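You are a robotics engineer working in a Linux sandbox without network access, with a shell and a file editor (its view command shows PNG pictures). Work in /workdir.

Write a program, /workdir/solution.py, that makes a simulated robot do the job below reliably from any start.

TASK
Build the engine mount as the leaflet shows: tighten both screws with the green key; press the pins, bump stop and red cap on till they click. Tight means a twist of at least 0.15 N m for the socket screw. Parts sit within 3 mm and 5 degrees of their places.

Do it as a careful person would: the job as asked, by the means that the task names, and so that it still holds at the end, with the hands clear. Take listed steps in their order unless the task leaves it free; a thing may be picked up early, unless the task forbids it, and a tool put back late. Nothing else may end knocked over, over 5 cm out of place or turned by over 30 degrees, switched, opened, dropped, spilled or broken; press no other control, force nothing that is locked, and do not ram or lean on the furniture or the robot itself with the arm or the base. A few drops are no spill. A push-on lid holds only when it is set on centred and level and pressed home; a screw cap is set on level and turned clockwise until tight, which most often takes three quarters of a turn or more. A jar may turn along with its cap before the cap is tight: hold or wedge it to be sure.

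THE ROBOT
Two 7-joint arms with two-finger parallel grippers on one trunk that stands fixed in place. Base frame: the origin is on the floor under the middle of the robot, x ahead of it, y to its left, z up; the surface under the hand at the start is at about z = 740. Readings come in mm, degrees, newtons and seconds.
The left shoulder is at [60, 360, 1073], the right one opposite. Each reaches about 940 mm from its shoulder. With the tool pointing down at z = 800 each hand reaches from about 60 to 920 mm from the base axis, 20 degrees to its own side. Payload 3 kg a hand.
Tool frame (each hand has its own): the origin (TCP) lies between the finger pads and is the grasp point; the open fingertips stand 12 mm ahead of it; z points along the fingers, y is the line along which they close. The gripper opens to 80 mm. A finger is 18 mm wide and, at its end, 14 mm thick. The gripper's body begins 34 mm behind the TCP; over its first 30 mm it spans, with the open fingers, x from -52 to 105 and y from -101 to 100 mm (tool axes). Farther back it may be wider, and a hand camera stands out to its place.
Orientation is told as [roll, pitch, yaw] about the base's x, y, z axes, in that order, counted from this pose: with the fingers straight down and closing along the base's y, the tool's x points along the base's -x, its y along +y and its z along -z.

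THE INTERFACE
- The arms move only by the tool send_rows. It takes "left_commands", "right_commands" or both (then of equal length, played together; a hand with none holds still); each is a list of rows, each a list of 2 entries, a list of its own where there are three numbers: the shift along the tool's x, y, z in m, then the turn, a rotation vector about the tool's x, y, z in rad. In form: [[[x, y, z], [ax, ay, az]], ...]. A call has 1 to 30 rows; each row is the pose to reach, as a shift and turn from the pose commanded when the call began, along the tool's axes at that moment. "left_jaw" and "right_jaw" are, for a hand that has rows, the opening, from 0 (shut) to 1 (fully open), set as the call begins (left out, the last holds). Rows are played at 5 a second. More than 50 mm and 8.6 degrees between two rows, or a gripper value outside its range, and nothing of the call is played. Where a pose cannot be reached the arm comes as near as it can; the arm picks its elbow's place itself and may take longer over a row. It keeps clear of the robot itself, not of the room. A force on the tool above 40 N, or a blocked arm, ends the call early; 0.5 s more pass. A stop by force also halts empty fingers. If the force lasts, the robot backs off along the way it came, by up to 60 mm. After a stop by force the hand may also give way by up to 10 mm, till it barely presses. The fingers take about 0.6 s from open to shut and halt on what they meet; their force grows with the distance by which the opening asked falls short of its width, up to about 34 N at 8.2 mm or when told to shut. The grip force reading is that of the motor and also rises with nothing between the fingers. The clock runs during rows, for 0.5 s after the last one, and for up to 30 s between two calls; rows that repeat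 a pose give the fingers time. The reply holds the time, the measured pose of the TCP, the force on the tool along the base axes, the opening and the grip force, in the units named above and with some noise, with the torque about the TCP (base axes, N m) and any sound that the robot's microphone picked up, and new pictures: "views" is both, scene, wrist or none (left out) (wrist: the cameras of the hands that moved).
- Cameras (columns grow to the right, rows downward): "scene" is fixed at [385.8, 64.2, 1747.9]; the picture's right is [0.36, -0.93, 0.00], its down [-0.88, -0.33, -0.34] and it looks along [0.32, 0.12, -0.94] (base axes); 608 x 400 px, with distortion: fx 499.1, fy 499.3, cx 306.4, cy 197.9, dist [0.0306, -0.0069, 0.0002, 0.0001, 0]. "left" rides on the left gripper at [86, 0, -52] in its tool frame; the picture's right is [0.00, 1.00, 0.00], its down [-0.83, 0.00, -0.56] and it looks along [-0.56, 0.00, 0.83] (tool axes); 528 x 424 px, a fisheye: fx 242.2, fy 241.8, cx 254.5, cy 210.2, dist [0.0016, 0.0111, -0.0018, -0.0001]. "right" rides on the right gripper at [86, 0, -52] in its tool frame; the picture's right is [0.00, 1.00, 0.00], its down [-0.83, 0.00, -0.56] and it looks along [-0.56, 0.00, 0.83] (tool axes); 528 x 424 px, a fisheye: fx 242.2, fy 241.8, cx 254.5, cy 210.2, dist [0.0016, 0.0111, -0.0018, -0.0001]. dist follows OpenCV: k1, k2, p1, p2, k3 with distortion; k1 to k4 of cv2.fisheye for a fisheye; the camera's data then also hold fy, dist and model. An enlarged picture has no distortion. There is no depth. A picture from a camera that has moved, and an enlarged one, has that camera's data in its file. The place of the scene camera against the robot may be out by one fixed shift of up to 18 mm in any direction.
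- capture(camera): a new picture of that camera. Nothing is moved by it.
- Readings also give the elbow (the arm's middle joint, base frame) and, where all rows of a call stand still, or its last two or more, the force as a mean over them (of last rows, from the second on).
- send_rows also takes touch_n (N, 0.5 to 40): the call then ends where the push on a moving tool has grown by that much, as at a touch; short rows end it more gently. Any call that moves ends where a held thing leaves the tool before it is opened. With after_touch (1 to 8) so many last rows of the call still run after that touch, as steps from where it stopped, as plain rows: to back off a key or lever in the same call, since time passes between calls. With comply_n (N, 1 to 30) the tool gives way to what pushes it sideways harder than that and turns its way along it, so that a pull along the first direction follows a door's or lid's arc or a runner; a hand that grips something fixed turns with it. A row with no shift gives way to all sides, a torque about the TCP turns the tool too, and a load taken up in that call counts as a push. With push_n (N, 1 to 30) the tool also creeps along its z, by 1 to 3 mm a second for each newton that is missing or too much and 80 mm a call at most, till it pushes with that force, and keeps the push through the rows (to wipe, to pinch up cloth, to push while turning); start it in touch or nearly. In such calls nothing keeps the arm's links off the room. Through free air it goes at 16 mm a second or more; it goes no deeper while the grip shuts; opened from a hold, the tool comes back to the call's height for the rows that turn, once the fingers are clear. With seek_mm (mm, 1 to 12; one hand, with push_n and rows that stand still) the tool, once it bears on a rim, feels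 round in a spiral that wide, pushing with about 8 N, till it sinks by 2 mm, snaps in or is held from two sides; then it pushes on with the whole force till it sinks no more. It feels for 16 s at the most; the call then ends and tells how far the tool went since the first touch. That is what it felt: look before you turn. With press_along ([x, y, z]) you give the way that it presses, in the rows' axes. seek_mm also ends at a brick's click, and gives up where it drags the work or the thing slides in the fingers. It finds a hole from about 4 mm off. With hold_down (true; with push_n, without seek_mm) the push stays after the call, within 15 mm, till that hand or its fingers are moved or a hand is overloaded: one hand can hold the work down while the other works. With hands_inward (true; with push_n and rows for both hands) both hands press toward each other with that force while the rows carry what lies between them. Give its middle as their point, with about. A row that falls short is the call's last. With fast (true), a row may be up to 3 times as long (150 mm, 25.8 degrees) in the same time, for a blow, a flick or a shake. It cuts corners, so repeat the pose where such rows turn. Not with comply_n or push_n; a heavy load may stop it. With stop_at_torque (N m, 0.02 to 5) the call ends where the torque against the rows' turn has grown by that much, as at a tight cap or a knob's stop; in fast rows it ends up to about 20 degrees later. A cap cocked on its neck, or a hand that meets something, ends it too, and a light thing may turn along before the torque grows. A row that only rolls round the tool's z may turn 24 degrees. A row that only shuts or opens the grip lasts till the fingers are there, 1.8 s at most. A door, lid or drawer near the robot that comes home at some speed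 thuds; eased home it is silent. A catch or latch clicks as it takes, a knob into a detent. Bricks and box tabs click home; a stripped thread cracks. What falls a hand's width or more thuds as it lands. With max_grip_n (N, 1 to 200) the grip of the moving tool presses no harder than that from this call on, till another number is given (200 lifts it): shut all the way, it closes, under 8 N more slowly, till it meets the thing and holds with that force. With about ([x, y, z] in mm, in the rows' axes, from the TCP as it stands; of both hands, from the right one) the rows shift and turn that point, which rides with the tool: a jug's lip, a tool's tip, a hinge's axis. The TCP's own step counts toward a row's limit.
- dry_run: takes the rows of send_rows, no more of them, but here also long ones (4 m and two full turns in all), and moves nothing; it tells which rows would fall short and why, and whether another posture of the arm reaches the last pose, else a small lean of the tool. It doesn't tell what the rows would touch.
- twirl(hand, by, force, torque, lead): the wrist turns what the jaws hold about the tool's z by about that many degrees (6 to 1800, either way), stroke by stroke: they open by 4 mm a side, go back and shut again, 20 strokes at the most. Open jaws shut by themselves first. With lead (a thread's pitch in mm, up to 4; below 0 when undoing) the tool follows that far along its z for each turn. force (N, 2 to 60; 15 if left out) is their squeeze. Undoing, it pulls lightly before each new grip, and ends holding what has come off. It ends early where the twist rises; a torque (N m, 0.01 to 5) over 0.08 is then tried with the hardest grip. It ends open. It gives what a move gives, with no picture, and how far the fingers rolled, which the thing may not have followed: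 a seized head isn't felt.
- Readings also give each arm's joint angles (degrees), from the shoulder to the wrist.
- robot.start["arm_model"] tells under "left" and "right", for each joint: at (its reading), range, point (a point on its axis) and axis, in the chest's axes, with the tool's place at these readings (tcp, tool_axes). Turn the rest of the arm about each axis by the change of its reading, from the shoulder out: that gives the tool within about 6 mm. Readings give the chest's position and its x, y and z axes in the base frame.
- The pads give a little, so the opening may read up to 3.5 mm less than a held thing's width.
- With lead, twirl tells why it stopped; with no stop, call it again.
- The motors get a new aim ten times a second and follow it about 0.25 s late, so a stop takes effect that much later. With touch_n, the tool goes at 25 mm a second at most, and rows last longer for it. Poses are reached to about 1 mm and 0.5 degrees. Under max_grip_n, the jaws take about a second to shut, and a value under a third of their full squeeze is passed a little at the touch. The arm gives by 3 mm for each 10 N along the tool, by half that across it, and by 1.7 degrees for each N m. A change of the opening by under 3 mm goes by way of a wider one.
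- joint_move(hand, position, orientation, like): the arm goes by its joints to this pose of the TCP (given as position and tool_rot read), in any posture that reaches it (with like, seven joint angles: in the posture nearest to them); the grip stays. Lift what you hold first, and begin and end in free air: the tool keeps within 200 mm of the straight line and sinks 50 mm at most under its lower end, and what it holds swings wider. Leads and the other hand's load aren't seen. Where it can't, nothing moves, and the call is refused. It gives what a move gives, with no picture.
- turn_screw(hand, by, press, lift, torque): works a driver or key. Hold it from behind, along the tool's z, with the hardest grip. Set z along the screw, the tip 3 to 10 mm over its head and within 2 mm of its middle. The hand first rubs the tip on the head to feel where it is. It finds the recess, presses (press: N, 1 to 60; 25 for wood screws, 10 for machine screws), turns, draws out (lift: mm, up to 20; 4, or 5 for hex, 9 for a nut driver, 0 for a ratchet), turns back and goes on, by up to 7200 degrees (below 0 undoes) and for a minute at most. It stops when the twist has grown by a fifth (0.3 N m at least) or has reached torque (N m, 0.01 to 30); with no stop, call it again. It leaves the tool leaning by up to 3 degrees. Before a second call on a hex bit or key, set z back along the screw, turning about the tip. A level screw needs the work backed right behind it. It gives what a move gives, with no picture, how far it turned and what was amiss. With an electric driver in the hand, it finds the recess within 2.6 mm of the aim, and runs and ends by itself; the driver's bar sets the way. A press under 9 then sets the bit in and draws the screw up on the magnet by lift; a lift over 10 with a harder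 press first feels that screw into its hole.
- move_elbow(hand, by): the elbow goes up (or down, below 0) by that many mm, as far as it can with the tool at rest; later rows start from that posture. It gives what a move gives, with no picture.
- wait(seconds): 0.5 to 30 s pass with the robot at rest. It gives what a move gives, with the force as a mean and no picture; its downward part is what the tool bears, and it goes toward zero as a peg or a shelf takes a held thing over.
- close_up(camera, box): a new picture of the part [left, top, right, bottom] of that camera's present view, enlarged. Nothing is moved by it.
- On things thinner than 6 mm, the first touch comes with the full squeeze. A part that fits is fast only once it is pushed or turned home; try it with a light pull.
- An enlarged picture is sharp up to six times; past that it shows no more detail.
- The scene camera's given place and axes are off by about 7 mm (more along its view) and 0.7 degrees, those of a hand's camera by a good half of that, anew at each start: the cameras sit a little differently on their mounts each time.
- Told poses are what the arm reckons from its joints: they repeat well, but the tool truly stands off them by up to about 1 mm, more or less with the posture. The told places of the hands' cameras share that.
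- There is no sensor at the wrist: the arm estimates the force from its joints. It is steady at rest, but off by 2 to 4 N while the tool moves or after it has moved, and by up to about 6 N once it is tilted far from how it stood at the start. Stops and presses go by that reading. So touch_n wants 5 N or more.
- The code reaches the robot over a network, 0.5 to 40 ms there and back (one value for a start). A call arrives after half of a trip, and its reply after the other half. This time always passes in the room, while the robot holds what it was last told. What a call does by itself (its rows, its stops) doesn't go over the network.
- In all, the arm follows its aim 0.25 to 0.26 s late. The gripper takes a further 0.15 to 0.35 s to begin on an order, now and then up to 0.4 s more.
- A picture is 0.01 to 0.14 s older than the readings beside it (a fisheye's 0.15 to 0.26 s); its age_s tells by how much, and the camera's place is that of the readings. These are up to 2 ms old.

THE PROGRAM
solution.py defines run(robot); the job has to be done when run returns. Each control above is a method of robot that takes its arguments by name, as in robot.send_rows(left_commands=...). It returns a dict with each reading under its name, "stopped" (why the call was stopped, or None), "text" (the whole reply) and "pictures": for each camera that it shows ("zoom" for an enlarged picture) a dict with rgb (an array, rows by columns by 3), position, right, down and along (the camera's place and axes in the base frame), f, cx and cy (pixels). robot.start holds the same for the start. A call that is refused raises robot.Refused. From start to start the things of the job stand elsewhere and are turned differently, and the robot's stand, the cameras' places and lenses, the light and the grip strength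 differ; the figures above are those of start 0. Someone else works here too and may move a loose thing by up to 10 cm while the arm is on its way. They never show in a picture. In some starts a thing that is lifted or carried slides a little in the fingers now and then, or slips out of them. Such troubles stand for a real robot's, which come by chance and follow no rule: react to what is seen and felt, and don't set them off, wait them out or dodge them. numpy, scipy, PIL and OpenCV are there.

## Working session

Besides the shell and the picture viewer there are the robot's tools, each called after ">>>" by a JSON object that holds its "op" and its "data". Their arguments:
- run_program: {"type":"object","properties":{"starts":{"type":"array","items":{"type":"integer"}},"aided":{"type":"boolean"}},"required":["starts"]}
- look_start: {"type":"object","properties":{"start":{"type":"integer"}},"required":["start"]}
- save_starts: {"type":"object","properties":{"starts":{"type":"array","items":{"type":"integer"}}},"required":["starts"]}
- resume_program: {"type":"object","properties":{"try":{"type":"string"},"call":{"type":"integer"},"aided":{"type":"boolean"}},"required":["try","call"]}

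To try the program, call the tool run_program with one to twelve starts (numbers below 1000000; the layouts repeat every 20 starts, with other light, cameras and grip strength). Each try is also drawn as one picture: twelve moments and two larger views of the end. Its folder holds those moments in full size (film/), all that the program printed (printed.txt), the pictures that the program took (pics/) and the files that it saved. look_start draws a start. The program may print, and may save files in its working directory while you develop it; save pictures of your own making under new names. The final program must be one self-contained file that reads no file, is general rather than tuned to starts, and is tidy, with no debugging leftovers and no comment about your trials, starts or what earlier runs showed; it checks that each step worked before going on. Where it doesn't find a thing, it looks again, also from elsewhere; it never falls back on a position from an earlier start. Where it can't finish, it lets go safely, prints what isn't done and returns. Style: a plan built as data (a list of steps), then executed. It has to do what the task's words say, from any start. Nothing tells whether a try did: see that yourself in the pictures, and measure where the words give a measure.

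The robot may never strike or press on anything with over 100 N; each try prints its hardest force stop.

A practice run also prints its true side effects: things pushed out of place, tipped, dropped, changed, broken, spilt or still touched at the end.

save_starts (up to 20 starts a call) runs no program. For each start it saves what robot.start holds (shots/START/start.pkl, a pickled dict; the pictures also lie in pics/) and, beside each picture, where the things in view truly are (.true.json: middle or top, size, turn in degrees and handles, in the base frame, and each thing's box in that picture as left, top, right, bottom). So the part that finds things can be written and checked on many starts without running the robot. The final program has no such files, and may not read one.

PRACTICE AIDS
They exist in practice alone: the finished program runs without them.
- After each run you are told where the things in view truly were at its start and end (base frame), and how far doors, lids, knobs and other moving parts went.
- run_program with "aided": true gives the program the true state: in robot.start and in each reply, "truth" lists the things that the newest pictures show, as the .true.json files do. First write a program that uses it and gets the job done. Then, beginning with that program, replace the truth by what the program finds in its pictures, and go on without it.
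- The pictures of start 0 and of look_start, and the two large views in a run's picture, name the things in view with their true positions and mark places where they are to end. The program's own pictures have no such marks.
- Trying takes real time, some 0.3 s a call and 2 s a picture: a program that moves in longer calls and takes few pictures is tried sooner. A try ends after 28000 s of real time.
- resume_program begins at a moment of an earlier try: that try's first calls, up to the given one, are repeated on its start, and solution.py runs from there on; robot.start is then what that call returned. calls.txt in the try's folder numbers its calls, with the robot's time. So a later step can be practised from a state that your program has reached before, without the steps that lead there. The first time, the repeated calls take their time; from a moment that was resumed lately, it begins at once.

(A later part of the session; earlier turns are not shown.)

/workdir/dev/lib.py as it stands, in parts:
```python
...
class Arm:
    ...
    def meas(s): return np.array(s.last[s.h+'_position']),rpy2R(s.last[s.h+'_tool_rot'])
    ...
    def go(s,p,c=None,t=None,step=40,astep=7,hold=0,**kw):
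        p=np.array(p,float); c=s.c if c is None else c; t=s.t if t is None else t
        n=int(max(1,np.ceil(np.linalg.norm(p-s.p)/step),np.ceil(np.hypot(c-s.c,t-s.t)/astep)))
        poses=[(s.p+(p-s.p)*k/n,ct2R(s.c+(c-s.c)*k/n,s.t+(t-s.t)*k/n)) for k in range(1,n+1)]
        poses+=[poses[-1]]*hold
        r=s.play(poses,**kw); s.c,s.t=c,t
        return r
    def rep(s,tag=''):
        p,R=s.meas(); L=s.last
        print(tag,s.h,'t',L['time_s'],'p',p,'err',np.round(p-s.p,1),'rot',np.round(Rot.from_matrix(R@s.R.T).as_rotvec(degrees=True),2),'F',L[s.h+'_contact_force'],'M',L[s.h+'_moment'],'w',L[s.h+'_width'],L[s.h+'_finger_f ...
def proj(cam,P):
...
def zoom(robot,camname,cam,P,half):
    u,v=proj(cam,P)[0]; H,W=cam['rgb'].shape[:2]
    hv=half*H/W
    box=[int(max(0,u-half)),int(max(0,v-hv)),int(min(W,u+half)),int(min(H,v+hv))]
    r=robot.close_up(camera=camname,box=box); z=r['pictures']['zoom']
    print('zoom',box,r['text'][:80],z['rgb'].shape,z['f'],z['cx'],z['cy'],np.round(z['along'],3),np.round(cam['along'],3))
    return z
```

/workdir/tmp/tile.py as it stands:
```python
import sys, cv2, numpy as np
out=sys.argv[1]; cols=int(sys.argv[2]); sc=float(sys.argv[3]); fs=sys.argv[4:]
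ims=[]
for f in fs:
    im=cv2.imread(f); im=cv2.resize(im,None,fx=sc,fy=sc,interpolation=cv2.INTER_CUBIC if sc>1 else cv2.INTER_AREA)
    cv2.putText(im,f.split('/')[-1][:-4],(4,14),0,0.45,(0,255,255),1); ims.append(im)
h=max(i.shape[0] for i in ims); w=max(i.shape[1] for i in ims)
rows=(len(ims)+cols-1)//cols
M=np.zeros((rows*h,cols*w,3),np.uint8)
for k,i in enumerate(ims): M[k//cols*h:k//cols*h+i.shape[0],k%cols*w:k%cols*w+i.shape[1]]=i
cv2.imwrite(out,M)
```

View /workdir/tmp/a.png

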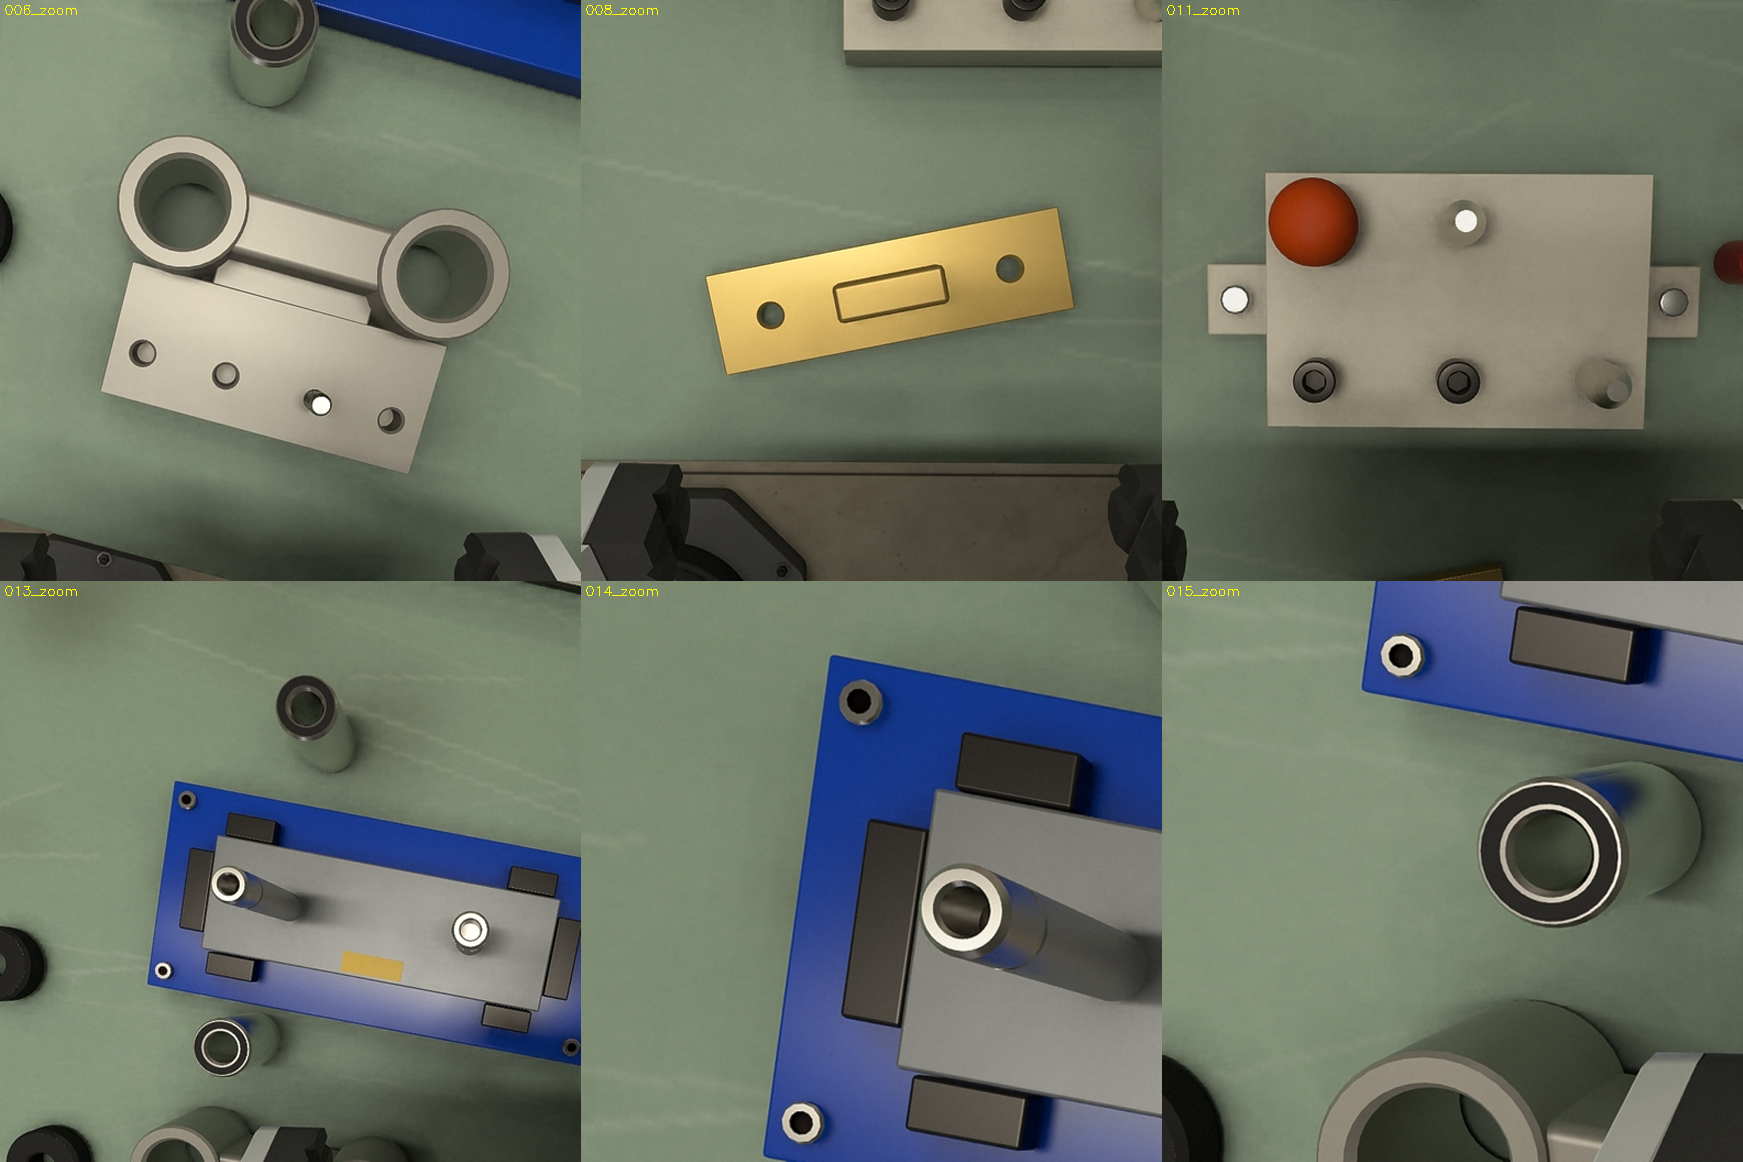

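```bash
cd /workdir; cat > solution.py <<'E'
import sys; sys.path.insert(0,'/workdir/dev')
from lib import *
def run(robot):
    R=Arm(robot,'right'); L=Arm(robot,'left')
    L.go([520,220,1050]); L.go([520,170,1000],c=90,t=-50); L.rep()
    R.go([520,-70,950],hold=2); R.rep()
    cam=robot.capture(camera='left')['pictures']['left']
    zoom(robot,'left',cam,[520,-70,1000],130); zoom(robot,'left',cam,[520,-30,960],44)
    cr=robot.capture(camera='right')['pictures']['right']
    zoom(robot,'right',cr,[520,-30,950],44)
    R.go([520,-20,950],c=270,hold=2); R.rep()
    cam=robot.capture(camera='left')['pictures']['left']
    zoom(robot,'left',cam,[520,-20,1000],130);zoom(robot,'left',cam,[520,-20,970],70)
    R.go([520,-20,950],c=90,hold=2,jaw=20); R.rep()
    cam=robot.capture(camera='left')['pictures']['left']
    zoom(robot,'left',cam,[520,-20,960],44)
    cr=robot.capture(camera='right')['pictures']['right']
    zoom(robot,'right',cr,[520,-20,950],44)
    R.go([520,-20,950],c=90,hold=4,jaw=0); R.rep()
    cr=robot.capture(camera='right')['pictures']['right']
    zoom(robot,'right',cr,[520,-20,950],44)
    L.go([450,300,1050],c=180,t=0)
    R.go([560,-200,950],c=180,jaw=80)
    def look(p,c,t,targets):
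        r=R.go(p,c=c,t=t,hold=2,views='wrist'); R.rep(); cam=r['pictures']['right']
        for P,h in targets: zoom(robot,'right',cam,P,h)
    look([640,-130,850],180,0,[([659,-130,760],90)])
    look([650,-160,850],270,0,[([659,-130,760],90)])
    look([730,-380,850],180,0,[([740,-385,760],80),([858,-380,800],60)])
    look([730,-380,850],270,0,[([740,-385,760],80),([858,-380,800],60)])
    look([745,-480,810],270,0,[([751,-480,750],44)])
E
```

```text
(no output)
```

>>> {"op": "run_program", "data": {"starts": [1]}}

```text
start 1: the program ran to its end; ended at 41 s after 34 calls; force stops 0; side effects: none; picture: runs/006_start1/film.png
truly, at the start (base frame, mm): rubber ring middle [762.0, 39.0, 745.0], turned 105.0 degrees; rubber ring middle [743.0, 121.0, 745.0], turned 176.0 degrees; rubber ring middle [658.0, 0.0, 745.0], turned -46.0 degrees; rubber ring middle [587.0, 9.0, 745.0], turned -18.0 degrees; mount bush middle [746.0, -99.0, 756.0], turned 143.0 degrees; mount bush middle [906.0, -114.0, 756.0], turned -81.0 degrees; cast mount arm middle [659.0, -130.0, 756.0], turned -90.0 degrees; ribbed top plate middle [615.0, -341.0, 748.0], turned -79.0 degrees; socket screw middle [714.0, -341.0, 754.0], turned -90.0 degrees; socket screw middle [714.0, -385.0, 754.0], turned -90.0 degrees; locating pin middle [714.0, -429.0, 761.0], turned -90.0 degrees; locating pin middle [762.0, -385.0, 761.0], turned -90.0 degrees; orange bump stop middle [762.0, -341.0, 761.0], turned -90.0 degrees; red thread cap middle [751.0, -480.0, 750.0], turned -52.0 degrees; green plug middle [770.0, 283.0, 763.0], turned 90.0 degrees; green t-handle key middle [858.0, -380.0, 792.0], turned -90.0 degrees
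truly, at the end (base frame, mm): rubber ring middle [762.0, 39.0, 745.0], turned 105.0 degrees; rubber ring middle [743.0, 121.0, 745.0], turned 176.0 degrees; rubber ring middle [658.0, 0.0, 745.0], turned -46.0 degrees; rubber ring middle [587.0, 9.0, 745.0], turned -18.0 degrees; mount bush middle [746.0, -99.0, 756.0], turned 143.0 degrees; mount bush middle [906.0, -114.0, 756.0], turned -81.0 degrees; cast mount arm middle [659.0, -130.0, 756.0], turned -90.0 degrees; ribbed top plate middle [615.0, -341.0, 748.0], turned -79.0 degrees; socket screw middle [714.0, -341.0, 754.0], turned -90.0 degrees; socket screw middle [714.0, -385.0, 754.0], turned -90.0 degrees; locating pin middle [714.0, -429.0, 761.0], turned -90.0 degrees; locating pin middle [762.0, -385.0, 761.0], turned -90.0 degrees; orange bump stop middle [762.0, -341.0, 761.0], turned -90.0 degrees; red thread cap middle [751.0, -480.0, 750.0], turned -52.0 degrees; green t-handle key middle [858.0, -380.0, 792.0], turned -90.0 degrees; mount foot middle [818.0, -160.0, 782.0], turned -90.0 degrees
oints allow a turn about the tool's z of": [0.0, -340.0]}
zoom [210, 280, 298, 351] 5.24 times; it has an f, cx and cy of its own (528, 528, 3) 1270.3 266.8 -347.4 [-0.001 -0.561 -0.828] [-0.001 -0.561 -0.828]
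 right t 28.2 p [ 639.7 -130.1  850.2] err [-0.3 -0.1  0.2] rot [-0.1  0.1 -0.2] F [1.9, 1.0, -1.9] M [-0.22, 0.23, -0.06] w 79.8 0.1 q [44.8, 33.1, -24.3, 110.1, 20.0, 41.1, 9.0] {"right joints allow a turn about the tool's z of": [130.0, -260.0]}
zoom [163, 148, 343, 292] 2.68 times; it has an f, cx and cy of its own (528, 528, 3) 650.1 268.7 233.4 [ 0.56  -0.004 -0.828] [ 0.56  -0.004 -0.828]
 right t 31.8 p [ 650.  -160.5  849.9] err [ 0.  -0.5 -0.1] rot [-0.1  0.  -0.1] F [0.3, 1.0, -1.1] M [-0.06, 0.04, -0.06] w 79.8 0.0 q [26.3, 30.5, -7.9, 110.9, 6.1, 39.0, -75.2] {"right joints allow a turn about the tool's z of": [220.0, -170.0]}
zoom [152, 159, 332, 303] 2.64 times; it has an f, cx and cy of its own (528, 528, 3) 640.5 304.1 199.1 [ 0.001  0.559 -0.829] [ 0.001  0.559 -0.829]
 right t 35.3 p [ 729.7 -380.2  849.9] err [-0.3 -0.2 -0.1] rot [0.3 0.  0.1] F [0.3, 0.3, -2.0] M [-0.05, 0.14, 0.0] w 79.8 0.0 q [20.9, 40.4, -25.7, 98.2, 23.1, 46.6, -15.8] {"right joints allow a turn about the tool's z of": [150.0, -230.0]}
zoom [165, 146, 325, 274] 3.10 times; it has an f, cx and cy of its own (528, 528, 3) 750.1 297.7 264.4 [ 0.562  0.004 -0.827] [ 0.562  0.004 -0.827]
zoom [192, 290, 312, 386] 3.52 times; it has an f, cx and cy of its own (528, 528, 3) 852.4 275.4 -270.1 [ 0.562  0.004 -0.827] [ 0.562  0.004 -0.827]
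 right t 38.9 p [ 730.  -380.1  850.2] err [ 0.  -0.1  0.2] rot [ 0.2 -0.  -0.1] F [0.5, 0.5, -2.0] M [-0.11, 0.15, -0.04] w 79.8 0.0 q [6.4, 37.4, -9.2, 98.8, 8.3, 44.4, -96.7] {"right joints allow a turn about the tool's z of": [240.0, -140.0]}
zoom [159, 125, 319, 254] 3.03 times; it has an f, cx and cy of its own (528, 528, 3) 733.0 318.9 335.4 [ 0.001  0.565 -0.825] [ 0.001  0.565 -0.825]
zoom [7, 181, 127, 277] 2.01 times; it has an f, cx and cy of its own (528, 528, 3) 487.1 811.2 200.5 [ 0.001  0.565 -0.825] [ 0.001  0.565 -0.825]
 right t 40.5 p [ 744.2 -480.   809.5] err [-0.8  0.  -0.5] rot [ 0.3 -0.  -0.2] F [1.9, 0.3, -2.5] M [-0.01, 0.21, 0.04] w 79.8 0.0 q [-1.4, 45.7, -10.1, 91.0, 10.7, 44.3, -106.0] {"right joints allow a turn about the tool's z of": [250.0, -130.0]}
zoom [198, 187, 286, 258] 5.83 times; it has an f, cx and cy of its own (528, 528, 3) 1412.9 340.3 189.2 [ 0.001  0.565 -0.825] [ 0.001  0.565 -0.825]
```

```bash
cd /workdir; ls runs/006_start1/pics/*zoom.png | xargs -n1 basename | tr '\n' ' '; grep -v '^{\|^zoom' runs/006_start1/printed.txt | cut -c1-220 | head -6;  python3 tmp/tile.py tmp/a.png 4 0.9 $(ls runs/006_start1/pics/*zoom.png | head -8)
```

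```text
006_zoom.png 007_zoom.png 009_zoom.png 012_zoom.png 013_zoom.png 017_zoom.png 019_zoom.png 022_zoom.png 027_zoom.png 030_zoom.png 032_zoom.png 033_zoom.png 036_zoom.png 037_zoom.png 039_zoom.png  left t 4.8 p [520.3 170.  999.7] err [ 0.3  0.  -0.3] rot [ 0.1   0.19 -0.23] F [-1.2, 0.8, -1.6] M [-0.39, 0.01, 0.39] w 80.0 0.1 q [50.0, -3.2, -40.3, 138.8, 62.9, 55.1, -124.2] {"left joints allow a turn about the to
 right t 7.3 p [519.5 -69.9 950.1] err [-0.5  0.1  0.1] rot [ 0.   0.1 -0.1] F [0.7, -0.2, -0.5] M [0.01, 0.19, 0.01] w 80.0 0.1 q [12.9, 8.9, 19.5, 127.2, -4.2, 44.6, 35.3] {"right joints allow a turn about the tool's z
 right t 11.0 p [520.1 -20.3 950.2] err [ 0.1 -0.3  0.2] rot [ 0.1 -0.1 -0.2] F [0.8, 0.5, -1.7] M [-0.05, 0.06, -0.04] w 80.0 0.1 q [8.2, 14.3, 29.0, 121.1, -9.5, 46.5, -46.8] {"right joints allow a turn about the tool'
 right t 17.4 p [520.3 -19.7 949.8] err [ 0.3  0.3 -0.2] rot [0.1 0.  0. ] F [1.2, 0.1, -1.8] M [0.04, 0.12, -0.02] w 19.6 0.0 q [68.9, 15.2, -33.4, 120.9, 11.6, 46.9, 118.5] {"right joints allow a turn about the tool's 
 right t 19.8 p [520.4 -19.8 949.8] err [ 0.4  0.2 -0.2] rot [0.1 0.  0. ] F [1.0, 0.3, -1.8] M [0.0, 0.09, -0.05] w 0.0 28.7 q [68.9, 15.2, -33.4, 120.9, 11.5, 46.9, 118.5] {"right joints allow a turn about the tool's z
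 right t 28.2 p [ 639.7 -130.1  850.2] err [-0.3 -0.1  0.2] rot [-0.1  0.1 -0.2] F [1.9, 1.0, -1.9] M [-0.22, 0.23, -0.06] w 79.8 0.1 q [44.8, 33.1, -24.3, 110.1, 20.0, 41.1, 9.0] {"right joints allow a turn about the to
```

View /workdir/tmp/a.png

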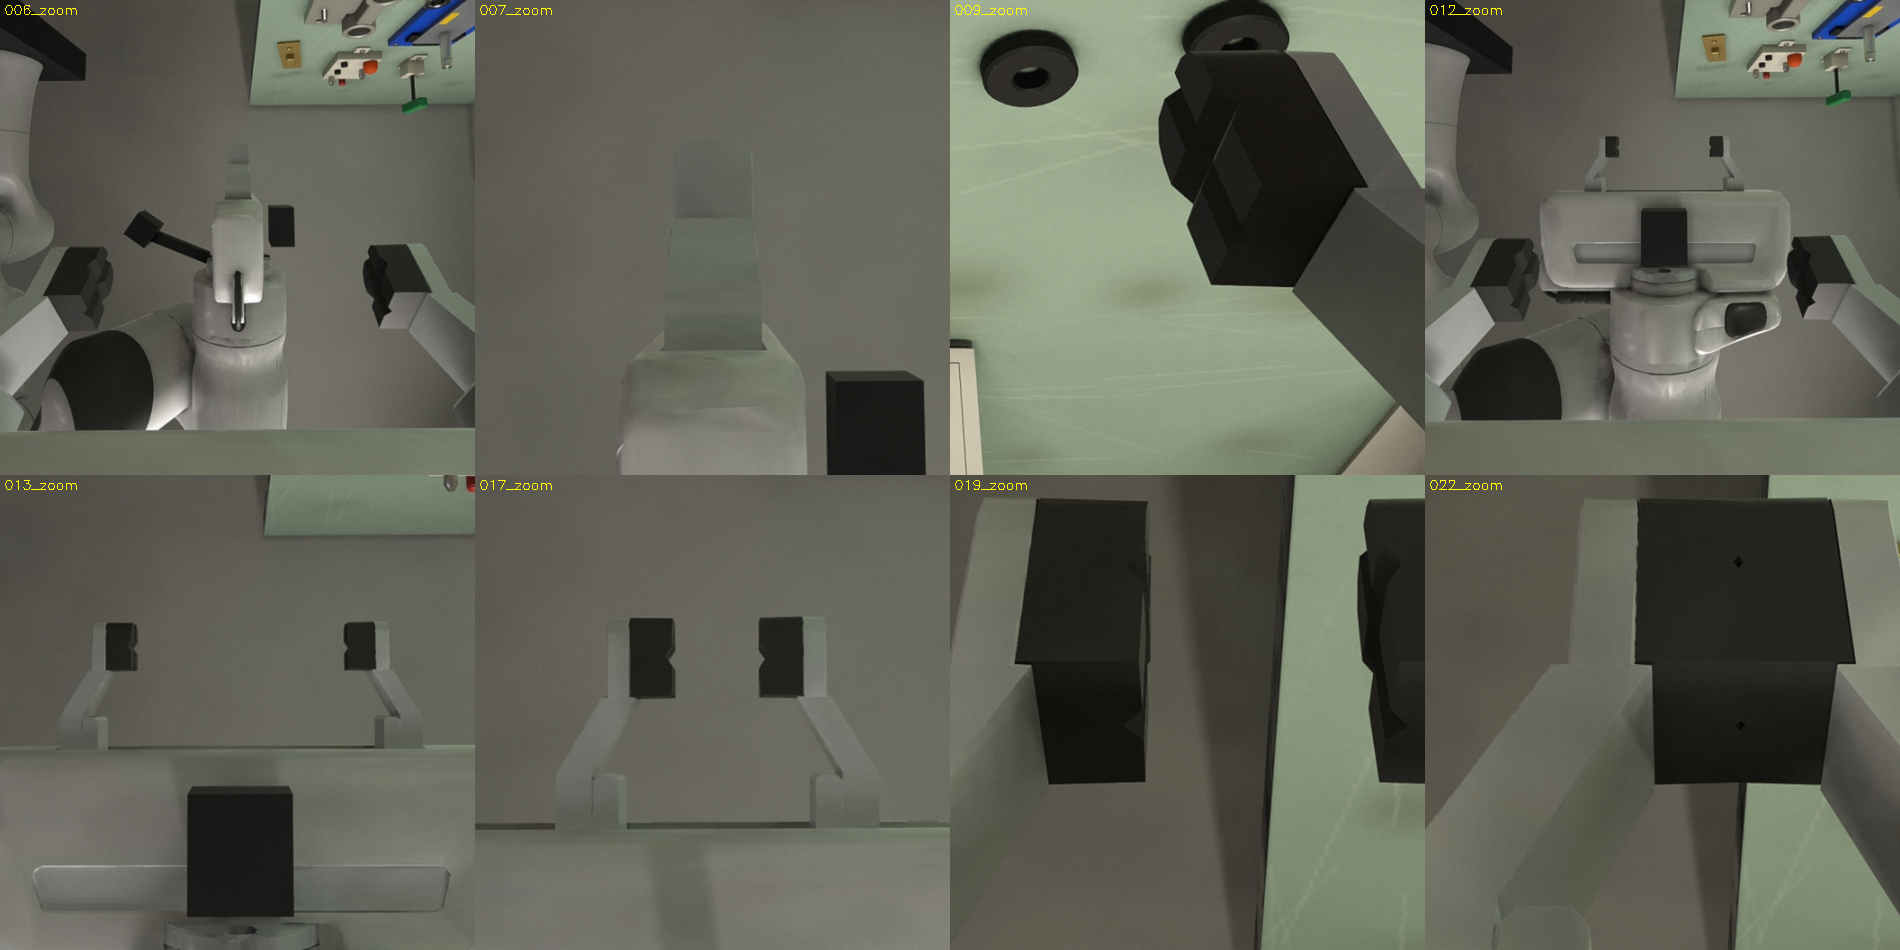

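```bash
cd /workdir; python3 tmp/tile.py tmp/a.png 3 1.0 runs/006_start1/pics/0{27,30,32,33,36,39}_zoom.png
cat > dev/meas.py <<'E'
import json, numpy as np, sys
sys.path.insert(0,'/workdir/dev')
from lib import *
def cam(f): return {k:(np.array(v) if isinstance(v,list) else v) for k,v in json.load(open(f)).items()}
def ray(c,u,v): return c['right']*(u-c['cx'])/c['f']+c['down']*(v-c['cy'])/c['f']+c['along']
def hit(c,u,v,axis,val):
    d=ray(c,u,v); return c['position']+d*(val-c['position'][axis])/d[axis]
def tri(*obs):
    A=np.zeros((3,3)); b=np.zeros(3)
    for c,u,v in obs:
        d=ray(c,u,v); d/=np.linalg.norm(d); M=np.eye(3)-np.outer(d,d); A+=M; b+=M@c['position']
    return np.linalg.solve(A,b)
E
python3 - <<'E'
import sys; sys.path.insert(0,'/workdir/dev')
from meas import *
np.set_printoptions(precision=1,suppress=True)
D='/workdir/runs/006_start1/pics/'
T=np.array([519.5,-69.9,950.1])
def show(f,off,pts,T):
    c=cam(D+f+'_zoom.json')
    for n,u,v,y in pts: print(f,n,hit(c,(u-off[0])/.9,(v-off[1])/.9,1,T[1]+y)-T)
show('006',(0,0),[('cam tip',124,234,15),('cam low',145,211,15),('cam top',140,248,15),('cam in',163,226,15),('box',268,205,18),('box',294,246,18),('stalk',210,258,0)],T)
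show('007',(475,0),[('tipL',674,142,54),('tipR',751,142,54),('padendL',673,217,54),('padendR',753,217,54),('baseL',664,349,66),('baseR',762,349,66),('palm L',620,380,90),('palm R',803,385,90),('palmlow L',636,352,90),('palmlow R',778,352,90),('box',827,380,18),('box',924,380,18)],T)
T=np.array([520.3,-19.7,949.8])
show('017',(475,475),[('pad in tip',675,618,9),('pad out tip',630,618,9),('fing out',607,618,9),('pad in base',675,697,9),('groove',669,658,9),('padR',759,618,9),('knee',556,772,10),('palm',556,826,15),('inner',625,776,10)],T)
E
```

```text
006 cam tip [-105.6   15.    69.6]
006 cam low [-86.9  15.   48.6]
006 cam top [-90.4  15.   82.1]
006 cam in [-69.7  15.   62.2]
006 box [27.4 18.  42.3]
006 box [50.9 18.  79.1]
006 stalk [-27.1   0.   94.2]
007 tipL [ -9.2  54.  -10.7]
007 tipR [  7.9  54.  -10.8]
007 padendL [-9.3 54.   5.9]
007 padendR [ 8.4 54.   5.9]
007 baseL [-10.5  66.   34. ]
007 baseR [10.  66.  33.9]
007 palm L [-17.9  90.   38.3]
007 palm R [16.9 90.  39.1]
007 palmlow L [-14.9  90.   33. ]
007 palmlow R [12.2 90.  32.9]
007 box [27.7 18.  44.5]
007 box [51.5 18.  44.4]
017 pad in tip [ -9.6   9.  -10.2]
017 pad out tip [-19.4   9.  -10.1]
017 fing out [-24.4   9.  -10.1]
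017 pad in base [-9.5  9.   7.1]
017 groove [-10.8   9.   -1.4]
017 padR [  8.7   9.  -10.2]
017 knee [-34.9  10.   23.3]
017 palm [-34.1  15.   34.4]
017 inner [-20.1  10.   24.1]
```

View /workdir/tmp/a.png

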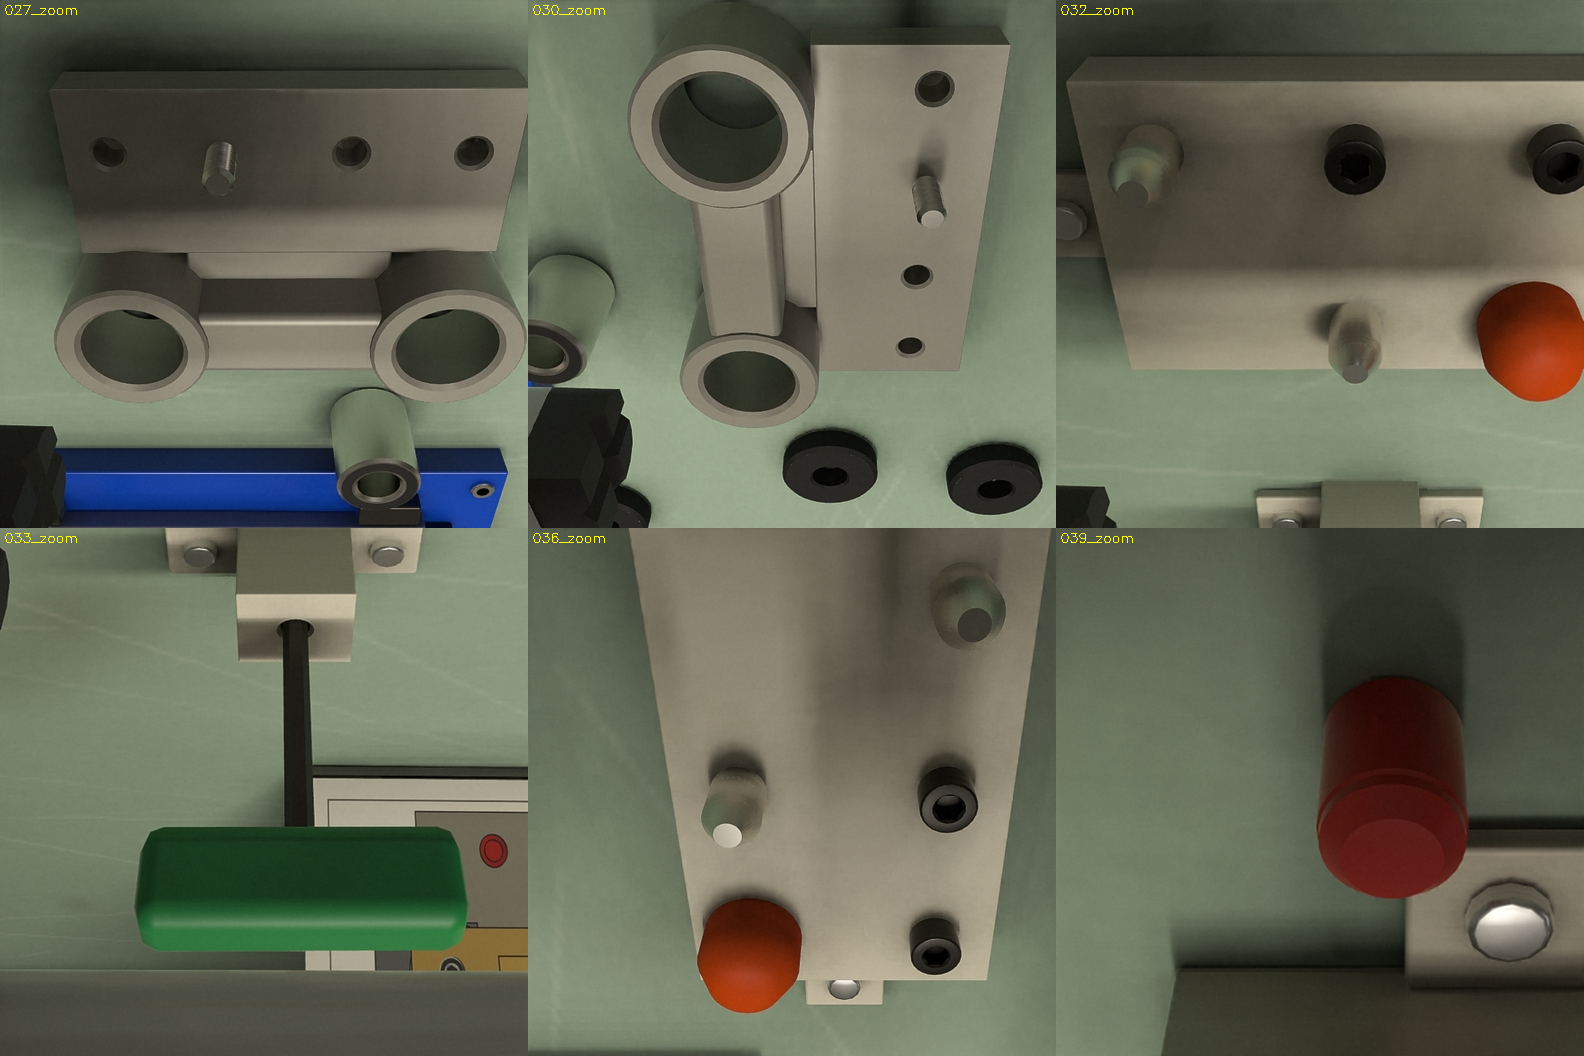

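```bash
cd /workdir
cat > dev/kin.py <<'E'
import numpy as np
Z=np.array([0,0,1.])
def unit(v): return v/np.linalg.norm(v,axis=-1,keepdims=True)
def dot(a,b): return (a*b).sum(-1)
def axes(c,t):
    c,t=np.broadcast_arrays(np.radians(c),np.radians(t))
    u=np.stack([np.cos(c),np.sin(c),0*c],-1); ct,st=np.cos(t)[...,None],np.sin(t)[...,None]
    x=u*ct+Z*st; z=u*st-Z*ct
    return np.stack([x,np.cross(z,x),z],-1)
def posture(hand,p,c,t):
    p=np.asarray(p,float); c=np.asarray(c,float)
    if hand=='left': p=p*[1,-1,1]; c=360-c
    R=axes(c,t); x,z=R[...,0],R[...,2]
    P=p-[60,-360,1073]-207*z
    f=unit(P*[1,1,0])+0.3*Z; x6=unit(f-dot(f,z)[...,None]*z)
    for i in range(12):
        W=P-88*x6; r=np.linalg.norm(W,axis=-1); u=unit(W*[1,1,0])
        el=np.arcsin(W[...,2]/r)-np.arccos(np.clip((r*r+392.8**2-326.6**2)/(2*r*392.8),-1,1))-np.radians(12.1)
        f=u*np.cos(el)[...,None]+Z*np.sin(el)[...,None]
        x6=unit(x6+2*(f-dot(f,z)[...,None]*z))
    q6=np.degrees(np.arctan2(dot(f,x6),dot(f,z)))
    e=np.cross(Z,u); y6=np.cross(x6,z)
    q5=np.degrees(np.arctan2(dot(np.cross(e,y6),f),dot(e,y6)))
    q7=np.degrees(np.arctan2(dot(np.cross(-x6,x),z),dot(-x6,x)))
    g=np.degrees(np.arctan2(u[...,1],u[...,0]))+180-c
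    q7=g+(q7-g+180)%360-180
    return r,q5,q6,q7
if __name__=='__main__':
    np.set_printoptions(precision=0,suppress=True,linewidth=200)
    for a in [('right',[600,-130,900],375,30),('left',[520,170,1000],90,-50),('right',[560,-200,950],270,0),('right',[745,-480,810],270,0),('right',[700,-370,860],360,30)]:
        print(a,np.array(posture(*a)))
    def show(hand,p,ts):
        az=np.degrees(np.arctan2(p[1]+360,p[0]-60)); print('p',p,'D',round(np.hypot(p[1]+360,p[0]-60)),'az',round(az))
        cs=np.arange(60,420,10)
        for t in ts:
            r,q5,q6,q7=posture(hand,p,cs,t)
            print(f'{t:4d}',''.join('R' if a>710 else 'S' if b<15 else '7' if not -200<d<110 else '5' if abs(e)>110 else '.' for a,b,d,e in zip(r,q6,q7,q5)))
    print('     '+''.join(f'{c:<6d}' for c in range(60,420,60)))
    for p in ([868,-14,910],[868,-106,910],[908,-280,835],[818,86,910],[818,-6,910],[858,-180,835],[818,-114,910],[818,-206,910],[858,-380,835]): show('right',p,[-45,-40,-35,-30,-20,-10,0])
    for p in ([868,-14,790],[818,-6,790],[818,-206,790],[714,-385,770],[600,-100,760],[906,-114,775]): show('right',p,[0,10,20,30,40])
E
python3 dev/kin.py
```

```text
('right', [600, -130, 900], 375, 30) [ 440.  -60.    0. -120.]
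('left', [520, 170, 1000], 90, -50) [ 406.   65.   57. -125.]
('right', [560, -200, 950], 270, 0) [445.  -0.  43. -72.]
('right', [745, -480, 810], 270, 0) [ 610.   -0.   44. -100.]
('right', [700, -370, 860], 360, 30) [ 470.   20.   -5. -198.]
     60    120   180   240   300   360   
p [868, -14, 910] D 879 az 23
 -45 RRRRRRRRRR...SSS...RRRRRRRRRRRRRRRRR
 -40 RRRRRRRRRRR........RRRRRRRRRRRRRRRRR
 -35 RRRRRRRRRRR........RRRRRRRRRRRRRRRRR
 -30 RRRRRRRRRRRR......RRRRRRRRRRRRRRRRRR
 -20 RRRRRRRRRRRRRRRRRRRRRRRRRRRRRRRRRRRR
 -10 RRRRRRRRRRRRRRRRRRRRRRRRRRRRRRRRRRRR
   0 RRRRRRRRRRRRRRRRRRRRRRRRRRRRRRRRRRRR
p [868, -106, 910] D 847 az 17
 -45 RRRRRRRR....SSSS.....RRRRRRRRRRRRRRR
 -40 RRRRRRRR.....SSS....RRRRRRRRRRRRRRRR
 -35 RRRRRRRR............RRRRRRRRRRRRRRRR
 -30 RRRRRRRRR...........RRRRRRRRRRRRRRRR
 -20 RRRRRRRRRR........RRRRRRRRRRRRRRRRRR
 -10 RRRRRRRRRRRRRRRRRRRRRRRRRRRRRRRRRRRR
   0 RRRRRRRRRRRRRRRRRRRRRRRRRRRRRRRRRRRR
p [908, -280, 835] D 852 az 5
 -45 RRRRRRR....SSSS....RRRRRRRRRRRRRRRRR
 -40 RRRRRRR....SSSS....RRRRRRRRRRRRRRRRR
 -35 RRRRRRRR....SS....RRRRRRRRRRRRRRRRRR
 -30 RRRRRRRR..........RRRRRRRRRRRRRRRRRR
 -20 RRRRRRRRRR......RRRRRRRRRRRRRRRRRRRR
 -10 RRRRRRRRRRRRRRRRRRRRRRRRRRRRRRRRRRRR
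   0 RRRRRRRRRRRRRRRRRRRRRRRRRRRRRRRRRRRR
p [818, 86, 910] D 879 az 30
 -45 RRRRRRRRRRR...SSS...RRRRRRRRRRRRRRRR
 -40 RRRRRRRRRRR.........RRRRRRRRRRRRRRRR
 -35 RRRRRRRRRRRR.......RRRRRRRRRRRRRRRRR
 -30 RRRRRRRRRRRRR.....RRRRRRRRRRRRRRRRRR
 -20 RRRRRRRRRRRRRRRRRRRRRRRRRRRRRRRRRRRR
 -10 RRRRRRRRRRRRRRRRRRRRRRRRRRRRRRRRRRRR
   0 RRRRRRRRRRRRRRRRRRRRRRRRRRRRRRRRRRRR
p [818, -6, 910] D 837 az 25
 -45 RRRRRRRR.....SSSS.....RRRRRRRRRRRRRR
 -40 RRRRRRRR.....SSSS.....RRRRRRRRRRRRRR
 -35 RRRRRRRR..............RRRRRRRRRRRRRR
 -30 RRRRRRRRR............RRRRRRRRRRRRRRR
 -20 RRRRRRRRRR..........RRRRRRRRRRRRRRRR
 -10 RRRRRRRRRRRRRRRRRRRRRRRRRRRRRRRRRRRR
   0 RRRRRRRRRRRRRRRRRRRRRRRRRRRRRRRRRRRR
p [858, -180, 835] D 818 az 13
 -45 RRRRRR......SSSS.....RRRRRRRRRRRRRRR
 -40 RRRRRR......SSSS.....RRRRRRRRRRRRRRR
 -35 RRRRRR......SSSS.....RRRRRRRRRRRRRRR
 -30 RRRRRRR..............RRRRRRRRRRRRRRR
 -20 RRRRRRR..............RRRRRRRRRRRRRRR
 -10 RRRRRRRRR..........RRRRRRRRRRRRRRRRR
   0 RRRRRRRRRRRRRRRRRRRRRRRRRRRRRRRRRRRR
p [818, -114, 910] D 797 az 18
 -45 RRRRRR......SSSSS......RRRRRRRRRRRRR
 -40 RRRRRR......SSSS.......RRRRRRRRRRRRR
 -35 RRRRRR.......SSS.......RRRRRRRRRRRRR
 -30 RRRRRR.................RRRRRRRRRRRRR
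 -20 RRRRRR.................RRRRRRRRRRRRR
 -10 RRRRR..................RRRRRRRRRRRRR
   0 RRRRRRRRRRRRRRRRRRRRRRRRRRRRRRRRRRRR
p [818, -206, 910] D 773 az 11
 -45 RRRR77.....SSSSS.......RRRRRRRRRRRRR
 -40 RRRR7......SSSSS.......RRRRRRRRRRRRR
 -35 RRRR7.......SSSS.......RRRRRRRRRRRRR
 -30 RRRR.........S..........RRRRRRRRRRRR
 -20 RRR7....................RRRRRRRRRRRR
 -10 R77.......................RRRRRRRRRR
   0 777...............................77
p [858, -380, 835] D 798 az -1
 -45 RRRR......SSSSS.....RRRRRRRRRRRRRRRR
 -40 RRRR......SSSSS......RRRRRRRRRRRRRRR
 -35 RRRR......SSSS.......RRRRRRRRRRRRRRR
 -30 RRRR.......SSS.......RRRRRRRRRRRRRRR
 -20 RRRR.................RRRRRRRRRRRRRRR
 -10 RRRR.................RRRRRRRRRRRRRRR
   0 RRRRRRRRRRRRRRRRRRRRRRRRRRRRRRRRRRRR
p [868, -14, 790] D 879 az 23
   0 RRRRRRRRRRRRRRRRRRRRRRRRRRRRRRRRRRRR
  10 RRRRRRRRRRRRRRRRRRRRRRRRRRRRRRRRRRRR
  20 RRRRRRRRRRRRRRRRRRRRRRRRRRRRRRRRRRRR
  30 RRRRRRRRRRRRRRRRRRRRRRRRRRRRRRRRRRRR
  40 RRRRRRRRRRRRRRRRRRRRRRRRRRRRRRR.SS7R
p [818, -6, 790] D 837 az 25
   0 RRRRRRRRRRRRRRRRRRRRRRRRRRRRRRRRRRRR
  10 RRRRRRRRRRRRRRRRRRRRRRRRRRRRRRRRRRRR
  20 7RRRRRRRRRRRRRRRRRRRRRRRRRRRR.....77
  30 7..RRRRRRRRRRRRRRRRRRRRRRRR.......77
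  40 ...RRRRRRRRRRRRRRRRRRRRRRRR....SSSS7
p [818, -206, 790] D 773 az 11
   0 777...............................77
  10 77......RRRRRRRRRRR..............777
  20 7.....RRRRRRRRRRRRRRR............777
  30 .....RRRRRRRRRRRRRRRRR.......SSSSS77
  40 .....RRRRRRRRRRRRRRRRRR......SSSSS77
p [714, -385, 770] D 654 az -2
   0 7...............................7777
  10 ................................7777
  20 ...........................SSSSSSS77
  30 ...........................SSSSSSS77
  40 .........RRRRRR.............SSSSS777
p [600, -100, 760] D 599 az 26
   0 7777...............................7
  10 77............................SSSSSS
  20 S............................SSSSSSS
  30 ..............................SSSSSS
  40 5.............................5SSSS7
p [906, -114, 775] D 881 az 16
   0 RRRRRRRRRRRRRRRRRRRRRRRRRRRRRRRRRRRR
  10 RRRRRRRRRRRRRRRRRRRRRRRRRRRRRRRRRRRR
  20 RRRRRRRRRRRRRRRRRRRRRRRRRRRRRRRRRRRR
  30 RRRRRRRRRRRRRRRRRRRRRRRRRRRRRRRRRRRR
  40 RRRRRRRRRRRRRRRRRRRRRRRRRRRRRRRSSRRR
```

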